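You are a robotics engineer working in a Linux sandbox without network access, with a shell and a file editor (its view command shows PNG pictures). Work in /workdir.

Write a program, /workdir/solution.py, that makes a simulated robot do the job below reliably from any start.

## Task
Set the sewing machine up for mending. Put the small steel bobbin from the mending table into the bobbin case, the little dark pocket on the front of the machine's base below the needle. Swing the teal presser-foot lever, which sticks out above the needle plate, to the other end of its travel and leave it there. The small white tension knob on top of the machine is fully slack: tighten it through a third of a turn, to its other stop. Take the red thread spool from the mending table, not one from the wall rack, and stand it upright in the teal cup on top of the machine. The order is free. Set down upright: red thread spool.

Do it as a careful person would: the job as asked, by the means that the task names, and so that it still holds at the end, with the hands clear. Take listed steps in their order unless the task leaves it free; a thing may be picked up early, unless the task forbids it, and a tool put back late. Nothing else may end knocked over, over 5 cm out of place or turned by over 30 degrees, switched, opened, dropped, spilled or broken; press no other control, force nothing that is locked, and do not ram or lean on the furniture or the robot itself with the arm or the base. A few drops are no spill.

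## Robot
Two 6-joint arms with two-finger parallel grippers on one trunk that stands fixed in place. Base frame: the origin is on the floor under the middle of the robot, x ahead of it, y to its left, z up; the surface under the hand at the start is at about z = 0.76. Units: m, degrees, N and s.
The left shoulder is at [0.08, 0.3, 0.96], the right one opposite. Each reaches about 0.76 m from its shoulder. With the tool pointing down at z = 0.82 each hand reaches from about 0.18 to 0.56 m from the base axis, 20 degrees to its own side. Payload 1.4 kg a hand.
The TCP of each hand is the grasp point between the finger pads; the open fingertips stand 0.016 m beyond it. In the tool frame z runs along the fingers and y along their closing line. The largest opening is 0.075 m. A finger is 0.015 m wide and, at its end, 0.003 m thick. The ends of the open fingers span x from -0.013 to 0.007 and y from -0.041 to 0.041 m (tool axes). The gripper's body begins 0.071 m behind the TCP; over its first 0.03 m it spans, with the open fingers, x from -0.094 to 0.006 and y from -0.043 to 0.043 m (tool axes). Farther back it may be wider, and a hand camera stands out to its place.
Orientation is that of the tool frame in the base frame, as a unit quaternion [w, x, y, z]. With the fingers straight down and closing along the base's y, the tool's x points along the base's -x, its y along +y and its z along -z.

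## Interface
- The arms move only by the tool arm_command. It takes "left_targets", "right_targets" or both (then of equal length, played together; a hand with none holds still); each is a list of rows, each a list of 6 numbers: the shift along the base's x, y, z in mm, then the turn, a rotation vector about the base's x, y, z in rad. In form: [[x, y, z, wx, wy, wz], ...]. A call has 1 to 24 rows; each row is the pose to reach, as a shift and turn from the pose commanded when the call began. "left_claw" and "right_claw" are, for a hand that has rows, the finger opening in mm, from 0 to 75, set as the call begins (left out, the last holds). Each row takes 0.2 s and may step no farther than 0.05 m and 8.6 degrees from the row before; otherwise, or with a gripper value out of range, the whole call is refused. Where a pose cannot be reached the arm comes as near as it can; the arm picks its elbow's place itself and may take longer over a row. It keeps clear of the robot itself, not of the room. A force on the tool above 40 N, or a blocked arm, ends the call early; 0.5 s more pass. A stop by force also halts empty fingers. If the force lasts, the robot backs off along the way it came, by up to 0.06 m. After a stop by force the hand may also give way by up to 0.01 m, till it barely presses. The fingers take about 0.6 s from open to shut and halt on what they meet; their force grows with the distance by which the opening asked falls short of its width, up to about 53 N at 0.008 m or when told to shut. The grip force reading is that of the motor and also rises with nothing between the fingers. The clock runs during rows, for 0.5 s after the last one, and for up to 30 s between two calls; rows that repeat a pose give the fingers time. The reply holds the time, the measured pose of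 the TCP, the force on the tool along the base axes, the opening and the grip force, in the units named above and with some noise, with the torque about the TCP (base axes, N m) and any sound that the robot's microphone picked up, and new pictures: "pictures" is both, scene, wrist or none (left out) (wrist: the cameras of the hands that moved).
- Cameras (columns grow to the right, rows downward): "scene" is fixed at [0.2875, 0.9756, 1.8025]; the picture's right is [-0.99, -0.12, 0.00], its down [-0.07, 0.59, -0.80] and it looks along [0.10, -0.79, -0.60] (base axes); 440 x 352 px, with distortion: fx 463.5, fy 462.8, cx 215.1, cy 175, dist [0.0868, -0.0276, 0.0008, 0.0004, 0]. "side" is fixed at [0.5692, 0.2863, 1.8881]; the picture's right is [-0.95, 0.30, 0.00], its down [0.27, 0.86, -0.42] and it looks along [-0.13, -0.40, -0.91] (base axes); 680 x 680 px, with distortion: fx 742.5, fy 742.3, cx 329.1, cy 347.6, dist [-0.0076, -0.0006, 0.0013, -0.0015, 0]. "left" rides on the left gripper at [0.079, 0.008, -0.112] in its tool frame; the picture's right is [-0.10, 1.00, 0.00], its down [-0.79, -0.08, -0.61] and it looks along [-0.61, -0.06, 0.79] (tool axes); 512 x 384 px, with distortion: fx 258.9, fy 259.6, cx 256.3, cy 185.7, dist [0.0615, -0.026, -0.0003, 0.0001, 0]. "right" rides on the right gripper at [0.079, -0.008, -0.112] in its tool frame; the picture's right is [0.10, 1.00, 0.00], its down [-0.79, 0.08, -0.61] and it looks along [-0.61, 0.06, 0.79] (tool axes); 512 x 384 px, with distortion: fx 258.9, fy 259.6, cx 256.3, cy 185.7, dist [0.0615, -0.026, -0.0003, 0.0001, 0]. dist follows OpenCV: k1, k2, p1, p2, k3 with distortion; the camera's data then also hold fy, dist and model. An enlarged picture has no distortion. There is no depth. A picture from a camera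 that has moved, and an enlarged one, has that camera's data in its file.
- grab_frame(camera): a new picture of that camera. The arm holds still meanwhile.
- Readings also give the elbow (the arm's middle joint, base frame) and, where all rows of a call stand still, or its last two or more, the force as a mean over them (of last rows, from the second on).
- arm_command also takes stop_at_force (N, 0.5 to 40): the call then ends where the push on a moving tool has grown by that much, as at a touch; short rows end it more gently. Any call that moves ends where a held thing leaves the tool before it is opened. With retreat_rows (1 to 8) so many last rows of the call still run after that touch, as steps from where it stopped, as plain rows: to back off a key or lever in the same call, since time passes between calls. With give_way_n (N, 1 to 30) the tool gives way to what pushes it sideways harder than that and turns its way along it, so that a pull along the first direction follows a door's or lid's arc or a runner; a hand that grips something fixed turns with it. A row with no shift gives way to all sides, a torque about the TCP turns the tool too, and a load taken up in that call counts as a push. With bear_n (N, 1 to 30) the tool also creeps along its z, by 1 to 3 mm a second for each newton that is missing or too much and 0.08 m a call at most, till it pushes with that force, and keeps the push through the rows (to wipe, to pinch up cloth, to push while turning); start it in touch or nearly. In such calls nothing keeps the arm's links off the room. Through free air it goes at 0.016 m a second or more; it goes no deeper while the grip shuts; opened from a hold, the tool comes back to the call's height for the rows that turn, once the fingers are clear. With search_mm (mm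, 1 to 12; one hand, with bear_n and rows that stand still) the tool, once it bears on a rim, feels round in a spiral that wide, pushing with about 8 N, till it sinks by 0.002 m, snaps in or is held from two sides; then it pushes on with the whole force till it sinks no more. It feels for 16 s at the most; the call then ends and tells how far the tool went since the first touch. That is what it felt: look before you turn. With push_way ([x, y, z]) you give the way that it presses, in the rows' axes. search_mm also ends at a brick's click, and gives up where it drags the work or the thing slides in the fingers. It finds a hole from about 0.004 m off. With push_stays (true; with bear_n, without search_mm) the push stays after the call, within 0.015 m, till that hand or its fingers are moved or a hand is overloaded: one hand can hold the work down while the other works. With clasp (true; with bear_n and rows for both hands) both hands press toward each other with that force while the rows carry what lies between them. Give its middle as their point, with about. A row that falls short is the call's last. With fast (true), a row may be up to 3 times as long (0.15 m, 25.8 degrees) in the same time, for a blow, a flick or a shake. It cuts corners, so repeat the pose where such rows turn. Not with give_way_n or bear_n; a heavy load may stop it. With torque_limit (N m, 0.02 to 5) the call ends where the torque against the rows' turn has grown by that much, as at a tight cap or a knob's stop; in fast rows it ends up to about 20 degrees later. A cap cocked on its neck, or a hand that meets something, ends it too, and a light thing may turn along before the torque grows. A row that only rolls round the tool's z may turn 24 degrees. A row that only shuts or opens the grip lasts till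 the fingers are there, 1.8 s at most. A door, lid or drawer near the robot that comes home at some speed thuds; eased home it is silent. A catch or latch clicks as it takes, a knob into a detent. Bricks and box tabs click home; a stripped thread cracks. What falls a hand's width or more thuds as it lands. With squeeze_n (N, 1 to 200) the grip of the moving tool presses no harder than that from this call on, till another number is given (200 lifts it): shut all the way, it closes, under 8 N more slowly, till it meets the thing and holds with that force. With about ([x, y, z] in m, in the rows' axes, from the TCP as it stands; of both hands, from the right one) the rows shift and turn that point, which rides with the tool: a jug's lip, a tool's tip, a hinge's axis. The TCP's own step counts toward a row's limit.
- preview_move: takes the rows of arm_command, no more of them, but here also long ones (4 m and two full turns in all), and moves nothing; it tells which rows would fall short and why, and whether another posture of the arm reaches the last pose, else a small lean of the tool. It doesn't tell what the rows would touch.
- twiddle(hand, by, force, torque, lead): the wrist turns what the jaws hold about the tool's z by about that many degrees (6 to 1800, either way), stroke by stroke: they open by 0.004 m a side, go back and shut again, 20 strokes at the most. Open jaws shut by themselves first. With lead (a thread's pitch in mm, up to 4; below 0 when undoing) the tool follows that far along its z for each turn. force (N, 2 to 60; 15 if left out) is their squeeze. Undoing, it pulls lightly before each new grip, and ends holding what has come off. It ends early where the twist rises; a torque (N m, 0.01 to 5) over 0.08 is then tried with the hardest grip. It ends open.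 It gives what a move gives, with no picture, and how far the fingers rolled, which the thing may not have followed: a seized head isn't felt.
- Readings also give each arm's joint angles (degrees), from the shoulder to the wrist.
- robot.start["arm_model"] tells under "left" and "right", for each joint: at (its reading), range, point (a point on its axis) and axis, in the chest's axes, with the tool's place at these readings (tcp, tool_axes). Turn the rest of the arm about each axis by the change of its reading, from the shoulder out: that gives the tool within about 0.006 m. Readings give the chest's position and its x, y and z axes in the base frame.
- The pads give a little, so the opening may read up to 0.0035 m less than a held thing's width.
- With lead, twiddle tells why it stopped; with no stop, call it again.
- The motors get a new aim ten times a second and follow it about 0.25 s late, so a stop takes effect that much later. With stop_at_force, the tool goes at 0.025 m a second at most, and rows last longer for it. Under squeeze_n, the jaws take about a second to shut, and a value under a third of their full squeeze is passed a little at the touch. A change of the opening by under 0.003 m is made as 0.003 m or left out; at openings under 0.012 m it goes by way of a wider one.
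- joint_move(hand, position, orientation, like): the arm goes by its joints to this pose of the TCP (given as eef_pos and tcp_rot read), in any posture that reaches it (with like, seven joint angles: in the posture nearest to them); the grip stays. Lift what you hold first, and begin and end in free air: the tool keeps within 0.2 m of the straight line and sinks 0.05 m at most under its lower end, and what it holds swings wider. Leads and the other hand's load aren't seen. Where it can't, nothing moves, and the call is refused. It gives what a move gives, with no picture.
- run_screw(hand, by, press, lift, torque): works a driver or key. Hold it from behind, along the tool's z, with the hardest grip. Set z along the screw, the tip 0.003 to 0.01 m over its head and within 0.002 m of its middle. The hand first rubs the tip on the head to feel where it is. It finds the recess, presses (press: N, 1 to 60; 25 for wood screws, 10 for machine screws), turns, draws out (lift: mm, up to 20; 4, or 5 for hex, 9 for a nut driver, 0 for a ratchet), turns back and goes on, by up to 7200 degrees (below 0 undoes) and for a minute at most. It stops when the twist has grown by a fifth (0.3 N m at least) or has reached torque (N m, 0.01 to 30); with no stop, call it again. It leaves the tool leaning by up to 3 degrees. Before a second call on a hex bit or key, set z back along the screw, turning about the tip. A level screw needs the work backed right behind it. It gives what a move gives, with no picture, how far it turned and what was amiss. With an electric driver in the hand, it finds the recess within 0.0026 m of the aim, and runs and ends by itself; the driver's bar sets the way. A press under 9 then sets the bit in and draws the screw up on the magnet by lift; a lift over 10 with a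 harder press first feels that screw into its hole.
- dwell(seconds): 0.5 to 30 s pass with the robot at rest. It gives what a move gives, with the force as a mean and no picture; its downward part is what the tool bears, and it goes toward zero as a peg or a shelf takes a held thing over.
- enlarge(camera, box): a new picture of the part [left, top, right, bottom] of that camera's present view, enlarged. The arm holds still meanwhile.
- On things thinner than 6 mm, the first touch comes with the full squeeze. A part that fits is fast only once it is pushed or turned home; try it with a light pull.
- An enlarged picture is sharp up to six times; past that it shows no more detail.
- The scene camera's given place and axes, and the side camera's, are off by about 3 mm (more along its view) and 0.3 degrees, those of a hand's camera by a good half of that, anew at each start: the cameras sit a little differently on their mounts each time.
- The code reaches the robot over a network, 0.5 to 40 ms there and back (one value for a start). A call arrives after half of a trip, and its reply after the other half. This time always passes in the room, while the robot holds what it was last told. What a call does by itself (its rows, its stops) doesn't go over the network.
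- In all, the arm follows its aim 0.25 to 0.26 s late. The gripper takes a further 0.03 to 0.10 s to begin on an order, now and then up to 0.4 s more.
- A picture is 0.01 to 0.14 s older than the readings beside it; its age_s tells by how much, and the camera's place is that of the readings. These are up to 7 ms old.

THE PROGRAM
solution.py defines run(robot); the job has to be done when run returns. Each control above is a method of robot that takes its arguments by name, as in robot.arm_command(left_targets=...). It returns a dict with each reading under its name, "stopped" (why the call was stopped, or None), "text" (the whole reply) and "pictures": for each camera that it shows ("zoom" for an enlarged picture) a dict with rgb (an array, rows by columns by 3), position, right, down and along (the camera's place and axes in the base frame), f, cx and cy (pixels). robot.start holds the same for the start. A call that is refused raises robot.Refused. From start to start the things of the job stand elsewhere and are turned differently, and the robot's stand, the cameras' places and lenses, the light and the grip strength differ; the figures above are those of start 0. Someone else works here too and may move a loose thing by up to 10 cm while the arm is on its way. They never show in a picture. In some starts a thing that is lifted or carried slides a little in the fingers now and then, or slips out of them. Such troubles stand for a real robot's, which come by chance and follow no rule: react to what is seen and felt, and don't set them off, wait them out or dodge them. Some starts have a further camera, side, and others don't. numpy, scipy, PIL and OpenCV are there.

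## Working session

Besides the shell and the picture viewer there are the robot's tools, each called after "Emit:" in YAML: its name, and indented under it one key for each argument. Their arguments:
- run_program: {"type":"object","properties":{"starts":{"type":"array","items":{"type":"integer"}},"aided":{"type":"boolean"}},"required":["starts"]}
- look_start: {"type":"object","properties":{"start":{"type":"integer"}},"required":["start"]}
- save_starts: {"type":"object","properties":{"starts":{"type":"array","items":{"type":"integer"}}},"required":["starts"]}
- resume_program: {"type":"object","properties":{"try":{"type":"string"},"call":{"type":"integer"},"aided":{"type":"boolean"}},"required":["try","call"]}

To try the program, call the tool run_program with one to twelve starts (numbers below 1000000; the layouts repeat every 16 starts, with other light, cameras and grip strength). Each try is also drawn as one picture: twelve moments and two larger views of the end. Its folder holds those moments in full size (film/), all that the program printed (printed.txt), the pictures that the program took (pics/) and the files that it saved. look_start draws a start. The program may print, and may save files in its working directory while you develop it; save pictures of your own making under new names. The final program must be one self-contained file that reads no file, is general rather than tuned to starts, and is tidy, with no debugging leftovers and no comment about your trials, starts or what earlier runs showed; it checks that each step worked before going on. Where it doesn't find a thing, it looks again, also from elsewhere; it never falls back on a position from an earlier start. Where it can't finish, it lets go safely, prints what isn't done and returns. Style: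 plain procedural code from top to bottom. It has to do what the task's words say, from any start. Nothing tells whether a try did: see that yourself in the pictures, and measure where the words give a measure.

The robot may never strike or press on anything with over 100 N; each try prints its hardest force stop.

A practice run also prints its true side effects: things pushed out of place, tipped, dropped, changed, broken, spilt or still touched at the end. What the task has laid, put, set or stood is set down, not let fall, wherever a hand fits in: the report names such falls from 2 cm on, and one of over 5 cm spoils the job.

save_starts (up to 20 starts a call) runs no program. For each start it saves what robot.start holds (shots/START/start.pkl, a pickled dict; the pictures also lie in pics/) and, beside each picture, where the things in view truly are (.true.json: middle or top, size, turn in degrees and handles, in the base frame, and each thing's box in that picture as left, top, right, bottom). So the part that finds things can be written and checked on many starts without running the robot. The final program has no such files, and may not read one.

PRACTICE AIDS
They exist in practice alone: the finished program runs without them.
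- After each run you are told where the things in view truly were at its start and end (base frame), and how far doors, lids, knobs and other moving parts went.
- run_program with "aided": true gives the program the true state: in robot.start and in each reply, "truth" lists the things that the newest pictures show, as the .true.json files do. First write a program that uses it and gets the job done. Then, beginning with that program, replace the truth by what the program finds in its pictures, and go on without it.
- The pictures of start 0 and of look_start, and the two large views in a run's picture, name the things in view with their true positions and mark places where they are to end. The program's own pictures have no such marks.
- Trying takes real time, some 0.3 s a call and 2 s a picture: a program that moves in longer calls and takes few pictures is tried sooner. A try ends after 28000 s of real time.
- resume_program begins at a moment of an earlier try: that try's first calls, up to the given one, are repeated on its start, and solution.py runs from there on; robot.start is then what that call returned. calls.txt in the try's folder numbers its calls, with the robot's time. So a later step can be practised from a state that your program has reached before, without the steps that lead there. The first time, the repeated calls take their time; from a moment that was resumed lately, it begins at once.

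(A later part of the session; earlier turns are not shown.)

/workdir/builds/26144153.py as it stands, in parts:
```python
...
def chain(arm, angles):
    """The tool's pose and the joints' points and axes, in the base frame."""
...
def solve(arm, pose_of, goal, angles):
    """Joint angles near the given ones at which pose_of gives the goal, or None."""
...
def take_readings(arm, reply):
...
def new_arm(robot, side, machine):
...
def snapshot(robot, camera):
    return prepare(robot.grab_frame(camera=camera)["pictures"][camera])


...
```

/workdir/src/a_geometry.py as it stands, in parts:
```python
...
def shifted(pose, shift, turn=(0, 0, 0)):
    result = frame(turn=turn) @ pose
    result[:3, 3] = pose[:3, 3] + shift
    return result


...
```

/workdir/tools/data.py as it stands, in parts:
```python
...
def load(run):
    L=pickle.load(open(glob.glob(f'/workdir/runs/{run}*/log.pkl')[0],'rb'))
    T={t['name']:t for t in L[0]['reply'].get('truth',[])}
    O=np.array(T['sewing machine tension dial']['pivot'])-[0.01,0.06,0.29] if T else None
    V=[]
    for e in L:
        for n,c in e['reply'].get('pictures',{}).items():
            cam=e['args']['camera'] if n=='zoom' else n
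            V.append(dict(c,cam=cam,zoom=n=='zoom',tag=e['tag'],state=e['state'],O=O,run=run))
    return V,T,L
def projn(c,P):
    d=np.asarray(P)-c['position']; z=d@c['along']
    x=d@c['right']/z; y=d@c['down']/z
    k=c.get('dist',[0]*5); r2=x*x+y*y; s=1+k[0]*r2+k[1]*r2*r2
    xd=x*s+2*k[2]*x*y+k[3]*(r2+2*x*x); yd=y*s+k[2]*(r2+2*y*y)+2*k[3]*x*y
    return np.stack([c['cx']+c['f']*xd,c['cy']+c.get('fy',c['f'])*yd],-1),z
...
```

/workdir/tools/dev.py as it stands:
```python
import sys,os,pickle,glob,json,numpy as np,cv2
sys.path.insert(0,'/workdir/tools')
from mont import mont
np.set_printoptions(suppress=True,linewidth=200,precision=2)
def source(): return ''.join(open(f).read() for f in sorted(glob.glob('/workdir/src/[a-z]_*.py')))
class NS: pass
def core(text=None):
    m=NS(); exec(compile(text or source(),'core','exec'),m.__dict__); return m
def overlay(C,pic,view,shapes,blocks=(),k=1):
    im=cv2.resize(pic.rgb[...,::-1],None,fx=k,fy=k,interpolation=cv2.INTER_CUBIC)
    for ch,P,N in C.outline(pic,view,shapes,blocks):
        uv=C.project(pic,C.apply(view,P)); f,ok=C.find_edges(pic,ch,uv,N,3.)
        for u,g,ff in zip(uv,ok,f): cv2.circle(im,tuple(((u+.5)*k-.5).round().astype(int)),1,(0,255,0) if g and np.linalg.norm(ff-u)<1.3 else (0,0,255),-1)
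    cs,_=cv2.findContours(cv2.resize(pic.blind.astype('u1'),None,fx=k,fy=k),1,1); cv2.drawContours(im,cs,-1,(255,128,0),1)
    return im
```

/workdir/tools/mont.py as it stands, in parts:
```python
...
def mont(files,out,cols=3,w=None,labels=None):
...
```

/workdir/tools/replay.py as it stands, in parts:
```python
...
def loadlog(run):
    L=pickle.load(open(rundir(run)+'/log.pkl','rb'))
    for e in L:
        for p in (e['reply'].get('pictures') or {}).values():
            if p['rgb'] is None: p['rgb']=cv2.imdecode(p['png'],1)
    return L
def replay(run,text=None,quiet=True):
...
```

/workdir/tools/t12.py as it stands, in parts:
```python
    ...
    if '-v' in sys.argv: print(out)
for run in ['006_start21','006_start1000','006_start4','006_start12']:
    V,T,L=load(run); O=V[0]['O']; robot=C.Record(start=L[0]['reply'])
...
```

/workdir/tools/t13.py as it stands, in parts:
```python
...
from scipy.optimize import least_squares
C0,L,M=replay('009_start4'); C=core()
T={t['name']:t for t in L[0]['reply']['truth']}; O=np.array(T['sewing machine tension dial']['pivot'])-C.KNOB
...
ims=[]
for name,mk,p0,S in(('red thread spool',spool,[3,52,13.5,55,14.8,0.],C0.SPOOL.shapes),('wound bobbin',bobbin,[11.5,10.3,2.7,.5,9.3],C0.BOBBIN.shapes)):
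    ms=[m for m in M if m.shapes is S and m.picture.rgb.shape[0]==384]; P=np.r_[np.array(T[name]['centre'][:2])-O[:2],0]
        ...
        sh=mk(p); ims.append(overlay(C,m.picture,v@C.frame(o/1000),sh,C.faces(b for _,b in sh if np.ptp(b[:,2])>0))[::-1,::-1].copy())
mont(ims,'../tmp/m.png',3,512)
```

View /workdir/tmp/m.png

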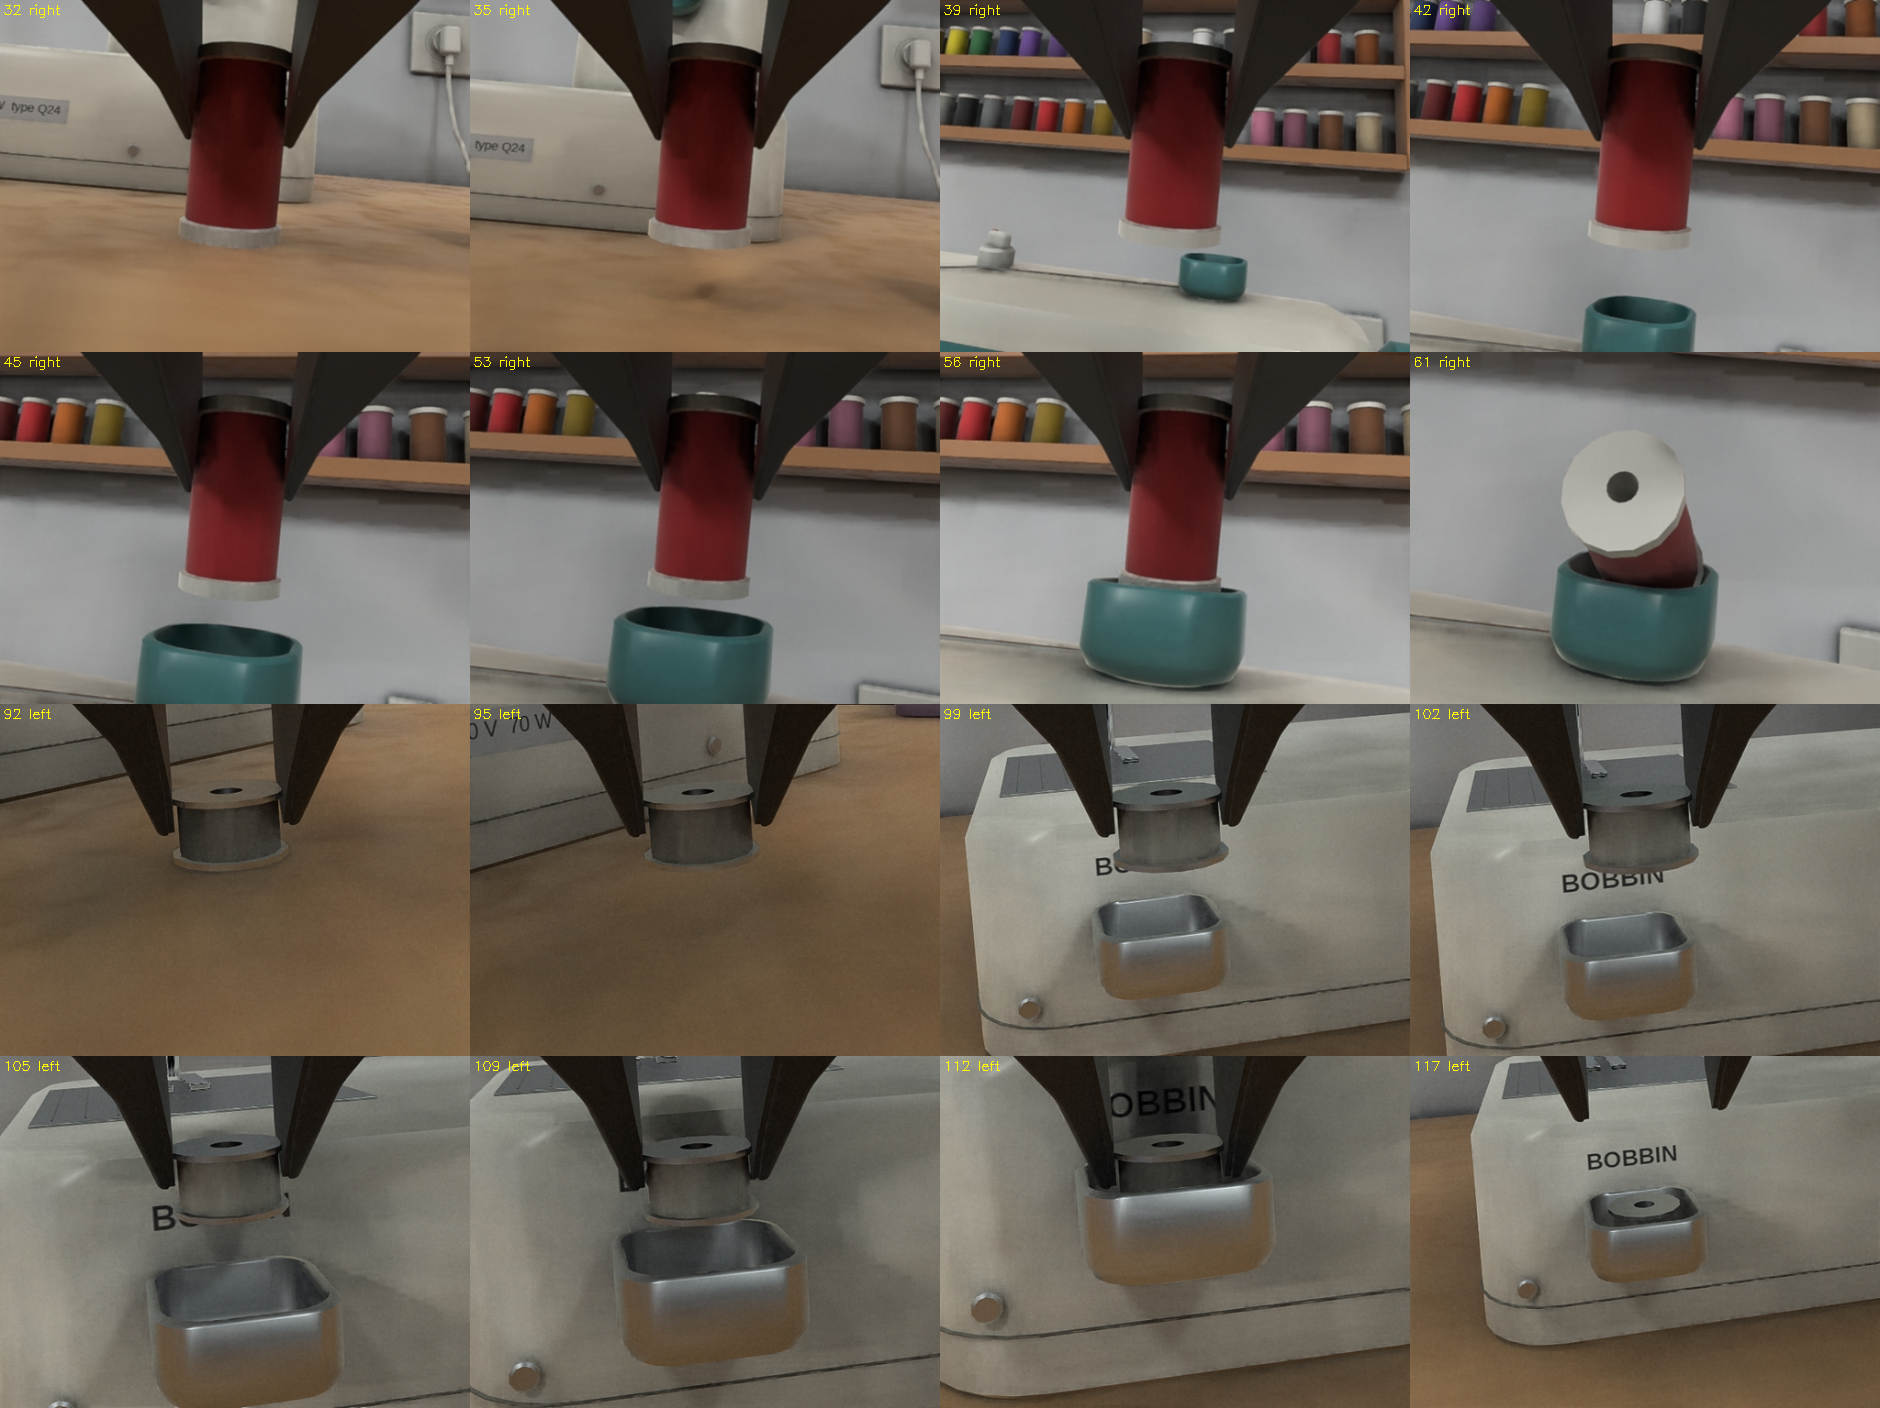

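```bash
cd /workdir/tools; python3 - <<'E'
from replay import *
C,L,M=replay('010_start4')
T={t['name']:t for t in L[0]['reply']['truth']}; O=np.array(T['sewing machine tension dial']['pivot'])-C.KNOB
for i,e in enumerate(L):
    for t in e['reply'].get('truth') or []:
        if e['name']=='grab_frame' and((t['name']=='red thread spool' and 26<i<62) or (t['name']=='wound bobbin' and i>86)): print(i,t['name'],(np.array(t['centre'])-O)*1000,t['tilt'],t['yaw'],t['foot_top_z'],t['size'])
for m in M:
    if 37<m.call<62 or m.call>97: print(m.call,m.fit.hits,round(m.fit.share,2),round(m.fit.surprise,1),end=' | ')
S=[m for m in M if m.call in(38,41,44,45,52,53)]
ims=[overlay(C,m.picture,m.view,m.shapes,m.blocks)[::-1,::-1].copy() for m in S]
L2=loadlog('009_start4'); ims.append(cv2.resize(L2[20]['reply']['pictures']['zoom']['rgb'][:140,470:680,::-1],None,fx=3,fy=3))
from data import load
V,_,_=load('006_start4')
for v in V:
    if v['zoom'] and v['cam']=='side':
        from data import projn
        u,z=projn(v,O+C.CUP_FLOOR+[0,0,.01]); r=int(v['f']*.035/z)
        if (u>0).all() and (u<680).all() and r>60: ims.append(cv2.getRectSubPix(cv2.convertScaleAbs(v['rgb'][...,::-1].copy(),alpha=2),(2*r,int(1.5*r)),tuple(map(float,u))))
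mont(ims,'../tmp/m.png',4,470)
E
```

```text
27 red thread spool [-185. -152.   27.] 0 27.0 [0.76, 0.815] [0.03, 0.03, 0.055]
31 red thread spool [-185. -152.   28.] 0 27.0 [0.76, 0.815] [0.03, 0.03, 0.055]
34 red thread spool [-185. -152.   47.] 0 27.0 [0.779, 0.834] [0.03, 0.03, 0.055]
38 red thread spool [-162. -101.  369.] 4 40.0 [1.1, 1.158] [0.03, 0.03, 0.055]
41 red thread spool [ -41. -100.  372.] 5 40.0 [1.103, 1.161] [0.03, 0.03, 0.055]
44 red thread spool [ 21. -89. 352.] 4 40.0 [1.083, 1.141] [0.03, 0.03, 0.055]
52 red thread spool [ 22. -89. 347.] 4 40.0 [1.079, 1.136] [0.03, 0.03, 0.055]
55 red thread spool [ 22. -89. 338.] 7 40.0 [1.068, 1.128] [0.03, 0.03, 0.055]
60 red thread spool [ 12. -91. 322.] 59 39.0 [1.051, 1.113] [0.03, 0.03, 0.055]
87 wound bobbin [-180.    6.    6.] 0 -4.0 [0.76, 0.771] [0.021, 0.018, 0.012]
91 wound bobbin [-179.    7.    6.] 0 -3.0 [0.76, 0.772] [0.021, 0.018, 0.012]
94 wound bobbin [-179.    6.   24.] 0 -3.0 [0.778, 0.789] [0.021, 0.018, 0.012]
98 wound bobbin [-166.  151.   83.] 0 38.0 [0.837, 0.848] [0.021, 0.018, 0.012]
101 wound bobbin [-163.  149.   85.] 1 38.0 [0.839, 0.851] [0.021, 0.018, 0.012]
104 wound bobbin [-104.  146.   66.] 1 39.0 [0.82, 0.832] [0.021, 0.018, 0.012]
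108 wound bobbin [-104.  146.   58.] 1 38.0 [0.812, 0.824] [0.021, 0.018, 0.012]
111 wound bobbin [-104.  146.   45.] 0 38.0 [0.799, 0.81] [0.021, 0.018, 0.012]
116 wound bobbin [-103.  145.   40.] 0 54.0 [0.794, 0.805] [0.021, 0.018, 0.012]
38 72 0.86 1.3 | 39 40 0.73 2.2 | 41 24 0.75 1.1 | 42 34 0.97 0.3 | 44 27 0.69 0.7 | 45 41 0.79 0.5 | 52 26 0.76 0.7 | 53 22 0.58 0.6 | 55 18 0.58 0.4 | 56 18 0.29 0.7 | 60 18 0.56 0.5 | 61 24 0.26 0.3 | 98 125 0.87 1.0 | 99 85 0.57 2.1 | 101 122 0.85 0.9 | 102 83 0.61 1.6 | 104 98 0.73 0.8 | 105 18 0.43 0.3 | 108 102 0.76 1.0 | 109 61 0.81 0.8 | 111 101 0.78 0.6 | 112 63 0.62 1.0 | 116 129 0.88 1.0 | 117 100 0.68 1.7 | 
```

View /workdir/tmp/m.png

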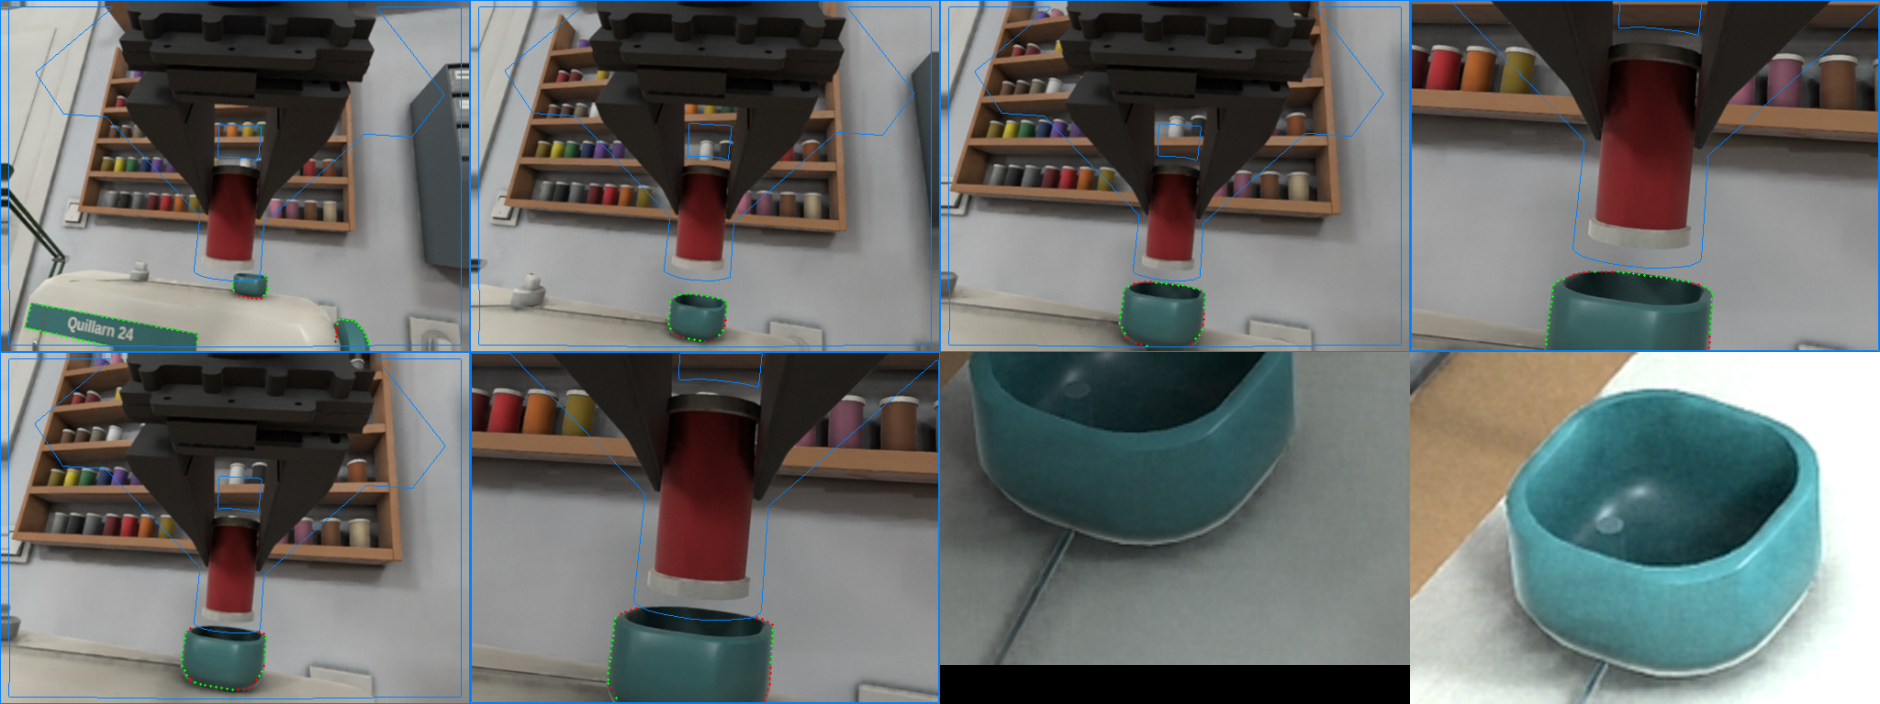

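```bash
cd /workdir/tools; cat > t14.py <<'E'
from replay import *
C=core()
def series(run,h):
    L=loadlog(run); arm=C.new_arm(C.Record(start=L[0]['reply']),h,np.eye(4)); cmd=arm.read_pose; out=[]; qc=arm.angles
    for i,e in enumerate(L):
        if e['name']=='arm_command' and h+'_targets' in e['args']:
            R=np.array(e['args'][h+'_targets']); q0=arm.angles; C.take_readings(arm,e['reply']); path=[qc]
            for r in R: path.append(C.solve(arm,lambda q:C.chain(arm,q)[0],C.shifted(cmd,r[:3]/1000,r[3:]),path[-1]))
            cmd=C.shifted(cmd,R[-1,:3]/1000,R[-1,3:]); qc=path[-1]
            out.append((i,np.degrees(q0),np.degrees(arm.angles),np.degrees(path),e['reply'][h+'_force']))
    return out
if __name__=='__main__':
  for i,q0,q,path,F in series('010_start4','right'):
    if 36<i<52: print(i,'q',q[1:4].round(0),'dcmd',path[-1]-path[0],'dq',q-q0,'lag',path[-1]-q)
  import itertools
  for run,h in(('008','right'),('009','right'),('009','left'),('010','left')):
    S=series(run,h); row=[]
    for j in range(6):
        for s in(-1,1):
            big=[p[-1,j]-q[j] for i,q0,q,p,F in S if s*(p[-1,j]-p[max(-4,-len(p)),j])>1.5 and s*(q-q0)[j]>2]
            small=[p[-1,j]-q[j] for i,q0,q,p,F in S if 0.1<s*(q-q0)[j]<1.5]
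            row.append('J%d%s %.2f±%.2f(%d) small %.2f±%.2f(%d)'%(j+1,'-+'[s>0],np.mean(big or 0),np.std(big or 0),len(big),np.mean(small or 0),np.std(small or 0),len(small)))
    print(run,h); print('\n'.join('   '+a+' | '+b for a,b in zip(row[::2],row[1::2])))
E
python3 t14.py
```

```text
37 q [-6. 97. 25.] dcmd [  3.26 -12.59 -47.92  56.06  -9.26  -5.42] dq [  2.9  -13.68 -47.26  55.53  -9.38  -5.15] lag [ 0.34  0.49 -0.96  0.65  0.14 -0.2 ]
40 q [21. 65. 29.] dcmd [ -4.23  27.53 -31.72   3.86  -3.44  -1.93] dq [ -3.89  26.96 -31.48   4.09  -3.12  -1.83] lag [ 0.    1.06 -1.2   0.41 -0.18 -0.29]
43 q [39. 42. 35.] dcmd [ -0.03  17.35 -22.41   5.02  -0.06   0.35] dq [  0.01  18.08 -23.52   5.44   0.01   0.  ] lag [-0.04  0.33 -0.09 -0.01 -0.26  0.05]
46 q [40. 43. 35.] dcmd [ 0.01  0.55  0.94  0.51  0.21 -0.01] dq [ 0.03  0.43  1.1   0.22 -0.04 -0.01] lag [-0.05  0.44 -0.26  0.28 -0.01  0.05]
47 q [40. 42. 35.] dcmd [-0.17 -1.34 -0.64 -0.94 -0.02  0.  ] dq [-0.1  -0.05 -0.62 -0.09  0.02 -0.  ] lag [-0.12 -0.85 -0.28 -0.57 -0.05  0.06]
48 q [40. 41. 36.] dcmd [ 0.16  0.05  0.12  0.9  -0.28  0.01] dq [ 0.04 -0.19 -0.78  1.05 -0.29 -0.05] lag [ 0.   -0.61  0.62 -0.72 -0.04  0.11]
49 q [40. 41. 35.] dcmd [ 0.01  1.39 -0.12 -0.35  0.42 -0.02] dq [-0.04  0.23  0.1  -0.74  0.05  0.05] lag [ 0.05  0.55  0.41 -0.32  0.33  0.05]
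50 q [40. 42. 35.] dcmd [-0.01  0.06  0.04  0.45 -0.18  0.02] dq [ 0.09 -0.02  0.81 -0.12  0.08 -0.07] lag [-0.04  0.63 -0.36  0.25  0.07  0.13]
51 q [40. 42. 35.] dcmd [ 0.03 -1.46 -0.19 -0.79  0.05 -0.02] dq [-0.06 -0.02 -0.72 -0.09 -0.11 -0.03] lag [ 0.04 -0.81  0.17 -0.45  0.23  0.14]
008 right
   J1- -0.22±0.00(1) small -0.15±0.14(8) | J1+ 0.19±0.19(2) small 0.21±0.11(10)
   J2- -0.69±0.18(5) small -0.63±0.34(7) | J2+ 0.65±0.31(5) small 0.24±0.39(20)
   J3- -0.27±0.79(6) small 0.21±0.41(11) | J3+ 0.37±0.24(5) small -0.04±0.48(17)
   J4- -0.45±0.37(5) small -0.04±0.46(19) | J4+ 0.29±0.18(3) small -0.06±0.40(17)
   J5- 0.00±0.00(0) small 0.03±0.23(14) | J5+ 0.31±0.37(2) small 0.16±0.15(14)
   J6- 0.00±0.00(0) small -0.04±0.15(9) | J6+ 0.00±0.00(0) small 0.23±0.15(7)
009 right
   J1- -0.16±0.20(5) small -0.21±0.28(11) | J1+ 0.06±0.11(4) small 0.13±0.11(9)
   J2- -0.69±0.26(10) small 0.69±0.00(1) | J2+ 0.58±0.31(20) small 0.61±0.13(4)
   J3- -0.62±0.57(18) small 0.16±0.25(2) | J3+ 0.40±0.31(11) small -0.23±0.48(7)
   J4- -0.47±0.51(14) small -0.17±0.67(5) | J4+ 0.47±0.48(20) small 0.26±0.46(3)
   J5- -0.16±0.05(5) small 0.10±0.17(8) | J5+ 0.26±0.25(6) small 0.23±0.21(13)
   J6- -0.24±0.13(8) small 0.03±0.19(13) | J6+ -0.04±0.34(3) small 0.03±0.25(10)
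009 left
   J1- -0.23±0.29(5) small -0.17±0.16(5) | J1+ 0.21±0.41(2) small 0.08±0.15(3)
   J2- -0.57±0.18(4) small 0.21±0.57(6) | J2+ 0.67±0.25(4) small 0.67±0.15(4)
   J3- -0.83±0.23(6) small -0.20±0.17(3) | J3+ 0.50±0.18(5) small -0.17±0.24(3)
   J4- -0.53±0.31(6) small 0.07±0.37(4) | J4+ 0.23±0.19(7) small 0.44±0.00(1)
   J5- -0.38±0.13(5) small -0.25±0.16(5) | J5+ 0.51±0.28(2) small 0.08±0.27(4)
   J6- -0.29±0.24(6) small -0.32±0.14(3) | J6+ 0.45±0.24(4) small 0.02±0.56(3)
010 left
   J1- -0.18±0.13(4) small -0.15±0.22(5) | J1+ 0.03±0.20(3) small 0.01±0.15(4)
   J2- -0.74±0.30(8) small 0.73±0.03(2) | J2+ 0.71±0.14(7) small 0.74±0.15(4)
   J3- -0.75±0.40(8) small -0.34±0.45(5) | J3+ 0.16±0.19(5) small -0.61±0.45(2)
   J4- -0.51±0.25(5) small -0.23±0.19(4) | J4+ 0.63±0.25(9) small -0.35±0.19(2)
   J5- -0.35±0.07(4) small 0.09±0.65(5) | J5+ 0.43±0.25(5) small 0.16±0.23(7)
   J6- -0.26±0.09(6) small -0.13±0.13(5) | J6+ 0.38±0.15(4) small 0.06±0.23(5)
```

```bash
cd /workdir/tools; python3 - <<'E'
from t14 import *
L=loadlog('010_start4')
for i,q0,q,path,F in series('010_start4','right'):
    if 42<i<52: print(i,L[i]['reply']['right_joint angles'],q[1:4],'cmd',path[1:,1:4].round(2).tolist()[-3:],L[i]['reply']['time'],np.round(L[i]['args']['right_targets'][-1],3))
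print(L[48]['reply']['text'])
for i,q0,q,path,F in series('007_start4','right')[2:20]: print(i,'cmd',path[-1,1:4],'q',q[1:4],'lag',(path[-1]-q)[1:4])
E
```

```text
43 [9.8, 39.3, 0.0, 41.8, 34.6, 90.0, 2.0] [39.34 41.61 34.79] cmd [[36.12, 46.67, 33.19], [39.67, 41.52, 34.79], [39.67, 41.52, 34.79]] 45.1 [ 59.84  10.54 -19.94   0.01   0.    -0.  ]
46 [9.8, 39.8, 0.0, 42.6, 35.0, 90.0, 2.0] [39.77 42.72 35.02] cmd [[40.05, 42.28, 35.16], [40.21, 42.46, 35.3], [40.21, 42.46, 35.3]] 46.4 [ -0.68  -0.63 -14.42  -0.01   0.03  -0.  ]
47 [9.8, 39.8, 0.0, 41.8, 35.1, 90.0, 2.0] [39.72 42.1  34.92] cmd [[39.05, 41.93, 34.5], [38.87, 41.82, 34.35], [38.87, 41.82, 34.35]] 47.5 [-0.27 -1.81 22.02  0.01 -0.05 -0.  ]
48 [9.8, 39.6, 0.0, 41.1, 36.0, 89.7, 1.9] [39.53 41.32 35.97] cmd [[38.97, 41.95, 35.22], [38.92, 41.94, 35.26], [38.92, 41.94, 35.26]] 48.7 [-2.64  2.14 -4.56 -0.    0.02  0.01]
49 [9.8, 39.7, 0.0, 41.6, 35.0, 89.7, 1.9] [39.76 41.42 35.23] cmd [[40.17, 41.68, 35.21], [40.32, 41.83, 34.91], [40.32, 41.83, 34.91]] 49.8 [  4.84  -0.32 -12.47  -0.01   0.01  -0.01]
50 [9.8, 39.9, 0.0, 41.9, 35.3, 89.8, 1.9] [39.75 42.23 35.11] cmd [[40.33, 41.8, 35.28], [40.38, 41.87, 35.36], [40.38, 41.87, 35.36]] 51.0 [-1.14  0.28 -2.52 -0.    0.01  0.  ]
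51 [9.8, 39.9, 0.0, 41.0, 35.4, 89.8, 1.9] [39.73 41.51 35.02] cmd [[39.01, 41.72, 34.65], [38.92, 41.67, 34.57], [38.92, 41.67, 34.57]] 52.1 [-1.7  -0.19 19.32  0.01 -0.04 -0.  ]
time: 48.7
left_eef_pos: [0.3473, 0.307, 0.9931]
left_tcp_rot: [0.132, 0.04, 0.99, 0.022]
left_force: [-1.3, -1.3, 0.6]
left_moment: [0.01, -0.02, 0.05]
left_finger_gap: 0.075
left_grasp_force: 0.0
left_joint angles: [0.4, -1.2, 0.0, 102.2, 63.8, 91.9, -4.5]
left_elbow: [0.0743, 0.3, 1.224]
right_eef_pos: [0.6658, -0.193, 1.1142]
right_tcp_rot: [0.521, -0.06, 0.85, 0.056]
right_force: [-3.6, -0.4, -3.3]
right_moment: [0.01, -0.07, -0.06]
right_finger_gap: 0.028
right_grasp_force: 25.6
right_joint angles: [9.8, 39.6, 0.0, 41.1, 36.0, 89.7, 1.9]
right_elbow: [0.246, -0.2678, 1.1631]
right joints allow a turn about the tool's z of: [110.0, -120.0]
chest position: [0.0002, 0.0, 0.9601]
chest axes: [[1.0, 0.0, 0.0], [0.0, 1.0, 0.0], [0.0, 0.0, 1.0]]
3 cmd [34.13 42.61 30.66] q [33.97 42.49 30.77] lag [ 0.15  0.12 -0.11]
4 cmd [33.54 44.34 29.51] q [33.72 44.41 29.58] lag [-0.18 -0.07 -0.07]
5 cmd [33.01 45.96 28.42] q [33.63 45.91 28.58] lag [-0.62  0.05 -0.16]
6 cmd [32.52 47.51 27.37] q [33.05 48.1  27.14] lag [-0.53 -0.59  0.23]
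7 cmd [32.07 48.98 26.35] q [32.76 48.95 26.41] lag [-0.7   0.03 -0.06]
8 cmd [31.65 50.38 25.36] q [32.45 50.34 25.5 ] lag [-0.8   0.05 -0.13]
9 cmd [31.26 51.73 24.41] q [32.39 50.85 25.13] lag [-1.13  0.88 -0.72]
10 cmd [31.26 51.73 24.41] q [32.38 50.94 25.05] lag [-1.12  0.79 -0.64]
11 cmd [31.65 50.38 25.36] q [32.41 50.59 25.36] lag [-0.76 -0.21  0.01]
12 cmd [32.07 48.98 26.35] q [32.3  49.87 25.61] lag [-0.24 -0.9   0.74]
13 cmd [32.52 47.51 27.37] q [32.42 47.91 26.88] lag [ 0.1  -0.4   0.48]
14 cmd [33.01 45.96 28.42] q [32.58 46.74 27.81] lag [ 0.43 -0.78  0.61]
15 cmd [33.54 44.34 29.51] q [32.99 44.74 28.99] lag [ 0.56 -0.4   0.53]
16 cmd [34.13 42.61 30.66] q [33.5  43.28 30.02] lag [ 0.63 -0.67  0.63]
17 cmd [34.77 40.77 31.85] q [34.02 41.4  31.29] lag [ 0.75 -0.63  0.57]
18 cmd [34.77 40.77 31.85] q [34.07 41.27 31.37] lag [ 0.71 -0.51  0.48]
19 cmd [34.53 41.17 31.69] q [33.99 41.48 31.24] lag [ 0.54 -0.31  0.45]
20 cmd [34.3  41.55 31.53] q [33.89 41.6  31.21] lag [ 0.41 -0.05  0.33]
```

```bash
cd /workdir && ls && wc -l src/*.py tools/*.py && cat src/a_geometry.py
```

```text
builds
exp
pics
runs
shots
solution.py
src
start0
tmp
tools
  154 src/a_geometry.py
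  195 src/b_vision.py
  139 src/c_arm.py
  107 src/d_motion.py
   95 src/e_table.py
  279 src/f_job.py
   61 tools/ba.py
   38 tools/base.py
   10 tools/build.py
   30 tools/data.py
   15 tools/dev.py
   30 tools/kin.py
   24 tools/logwrap.py
  155 tools/model.py
   15 tools/mont.py
   44 tools/replay.py
    9 tools/t1.py
   20 tools/t10.py
   16 tools/t11.py
   25 tools/t12.py
   30 tools/t13.py
   23 tools/t14.py
   26 tools/t2.py
   52 tools/t3.py
   71 tools/t3b.py
   14 tools/t4.py
   12 tools/t5.py
   18 tools/t6.py
   16 tools/t7.py
   22 tools/t8.py
   22 tools/t9.py
    8 tools/truth.py
 1775 total
"""Set the sewing machine up for mending.

All places are given in the machine's frame, in metres: the origin is on the table under the
middle of the machine's base, x points from its front to its back, y to its needle end, z up.
The arms' readings are some way off, so each hand camera keeps matching the machine's outline
and from that tells where its hand truly is.
"""
from types import SimpleNamespace as Record

import cv2
import numpy as np
from scipy.spatial import ConvexHull
from scipy.spatial.transform import Rotation


class Trouble(Exception):
    """A step cannot go on as planned."""


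# ---------------------------------------------------------------- geometry

UP = np.array([0.0, 0.0, 1.0])
inverse = np.linalg.inv
length = np.linalg.norm


def frame(position=(0, 0, 0), turn=(0, 0, 0)):
    pose = np.eye(4)
    pose[:3, :3] = cv2.Rodrigues(np.array(turn, float))[0]
    pose[:3, 3] = position
    return pose


def apply(pose, points):
    return np.asarray(points) @ pose[:3, :3].T + pose[:3, 3]


def difference(goal, pose):
    """Shift and rotation vector that lead from pose to goal."""
    turn = Rotation.from_matrix(goal[:3, :3] @ pose[:3, :3].T).as_rotvec()
    return np.r_[goal[:3, 3] - pose[:3, 3], turn]


def shifted(pose, shift, turn=(0, 0, 0)):
    result = frame(turn=turn) @ pose
    result[:3, 3] = pose[:3, 3] + shift
    return result


def hand_pose(place, yaw, tilt, point=(0, 0, 0)):
    """Tool pose with level jaws that brings a point of the tool to a place.

    The fingers point down at tilt 0 and level at tilt 90, towards the heading yaw (degrees).
    """
    pose = frame(place, np.radians(yaw) * UP) @ frame(turn=(0, np.radians(180 - tilt), 0))
    return pose @ frame(-np.array(point))


def rounded(x0, x1, y0, y1, radius=0.0):
    """Corner points of a rounded rectangle."""
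    centres = [(x1 - radius, y1 - radius), (x0 + radius, y1 - radius),
               (x0 + radius, y0 + radius), (x1 - radius, y0 + radius)]
    angles = np.linspace(0, np.pi / 2, 7 if radius else 1)
    return np.array([(x + radius * np.cos(a + k * np.pi / 2), y + radius * np.sin(a + k * np.pi / 2))
                     for k, (x, y) in enumerate(centres) for a in angles])


def circle(x, y, radius):
    angles = np.arange(28) * np.pi / 14
    return np.c_[x + radius * np.cos(angles), y + radius * np.sin(angles)]


def solid(axis, *sections):
    """Corner points in metres of a convex body, from (level, section) pairs in millimetres."""
    return np.vstack([np.insert(section, axis, level, axis=1) for level, section in sections]) / 1000


def prism(axis, low, high, section):
    return solid(axis, (low, section), (high, section))


def faces(bodies):
    return [ConvexHull(body).equations for body in bodies]


# ---------------------------------------------------------------- the things of the job
# A shape is a convex body and the colour channel in which it stands out from what is around it.

TABLE_HEIGHT = 0.76
KNOB = np.array([0.010, 0.060, 0.290])
CUP_FLOOR = np.array([0.020, -0.090, 0.292])
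CUP_DEPTH = 0.020
CASE_FLOOR = np.array([-0.105, 0.146, 0.032])
CASE_DEPTH = 0.015
LEVER_PIVOT = np.array([0.0, 0.102, 0.188])
LEVER_LENGTH = 0.080
LEVER_TRAVEL = 35.0
POINTER_SLACK, POINTER_TIGHT = 60.0, -60.0

MACHINE = [
    ("teal", solid(0, (-48.1, rounded(-50, 160, 236, 262)))),
    ("teal", solid(2, (290.5, rounded(3.3, 36.7, -106.7, -73.3, 10.5)),
                   (296.5, rounded(-0.8, 40.8, -110.8, -69.2, 14.6)),
                   (311.6, rounded(-0.8, 40.8, -110.8, -69.2, 14.6)))),
    ("teal", prism(0, -60, -70, circle(-125, 140, 19.4))),
    ("teal", solid(1, (-195, circle(10, 240, 39.3)), (-209, circle(10, 240, 39.3)),
                   (-214.8, circle(10, 240, 33.4)))),
    ("red", solid(0, (-92.8, rounded(-158.4, -141.6, 24.4, 47.9)))),
    ("green", prism(0, -46.2, -42.6, rounded(137.5, 158.5, 172.5, 187.5, 2))),
    ("dark", solid(2, (70.5, rounded(-49.7, 40.5, 99.8, 185)))),
    ("plain", solid(2, (1.7, rounded(-90, 90, -195, 195, 24.5)), (62, rounded(-90, 90, -195, 195, 24.5)),
                    (70, rounded(-85.5, 85.5, -190.5, 190.5, 20)))),
    ("seam", np.array([[-0.0904, -0.165, 0.0139], [-0.0904, 0.165, 0.0139]])),
]
MACHINE_BOXES = [prism(2, 4, 68, rounded(-86, 86, -188, 188)), prism(2, 60, 205, rounded(-55, 65, -180, -70)),
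                 prism(2, 205, 281, rounded(-45, 60, -175, 165)), prism(2, 205, 289, rounded(-37, 55, -175, 160)),
                 prism(2, 160, 205, rounded(-38, 55, 118, 168))]
MACHINE_BLOCKS = faces(MACHINE_BOXES)
CASE = prism(2, 28, 47, rounded(-121, -88, 130, 162))
PADDLE = [("teal", prism(2, -3.4, 3.4, rounded(-91.7, -68.6, -9.4, 9.4, 3)))]
SPOOL = Record(name="red spool", colour="red", height=0.055, radius=0.015, spot=(0.025, 0.013),
               shapes=[("red", prism(2, 5.1, 50.7, circle(0, 0, 13.5))),
                       ("plain", prism(2, 50.7, 55.2, circle(0, 0, 14.75))),
                       ("plain", prism(2, 0.5, 5.1, circle(0, 0, 14.75)))],
               grip_height=0.040, grip_point=(0, 0, 0.003), opening=0.060, widths=(0.022, 0.032),
               floor=CUP_FLOOR, depth=CUP_DEPTH)
BOBBIN = Record(name="bobbin", colour="grey", height=0.012, radius=0.0103, spot=(0.012, 0.0103),
                shapes=[("plain", prism(2, 11.7, 12, circle(0, 0, 10.15))),
                        ("dark", solid(2, (12, circle(0, 0, 2.85)))),
                        ("plain", prism(2, 1.5, 1.8, circle(0, 0, 10.1))),
                        ("plain", prism(2, 1.8, 11.7, circle(0, 0, 9.1)))],
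                grip_height=0.003, grip_point=(0.006, 0, 0.016), opening=0.045, widths=(0.013, 0.023),
                floor=CASE_FLOOR, depth=CASE_DEPTH)
SPOOL.blocks, BOBBIN.blocks = (faces(body for kind, body in thing.shapes if kind != "dark") for thing in (SPOOL, BOBBIN))
TIP = (0.006, 0, 0.016)


def bulk(thing, margin):
    """The hull of a loose thing with a margin round it."""
    return prism(2, -1000 * margin, 1000 * (thing.height + margin), circle(0, 0, 1000 * (thing.radius + margin)))


def finger_tips(gap):
    """The ends of both fingers in the tool frame."""
    tip = solid(2, (16, rounded(-5, 6, 0, 2.5)), (-8, rounded(-25, 6, 1.5, 6.5)))
    return [("dark", (tip + [0, gap / 2, 0]) * [1, side, 1]) for side in (-1, 1)]


def gripper_bodies(gap):
    """Generous hulls of the fingers and the palm in the tool frame."""
    finger = solid(2, (18, rounded(-7, 7, -1.2, 4)), (-8, rounded(-27, 8, 0, 8)),
                   (-58, rounded(-90, 8, 2, 34)), (-68, rounded(-90, 8, 2, 34)))
    palm = prism(2, -60, -75, rounded(-90, 12, -60, 60))
    return [(finger + [0, gap / 2, 0]) * [1, side, 1] for side in (-1, 1)] + [palm]
```

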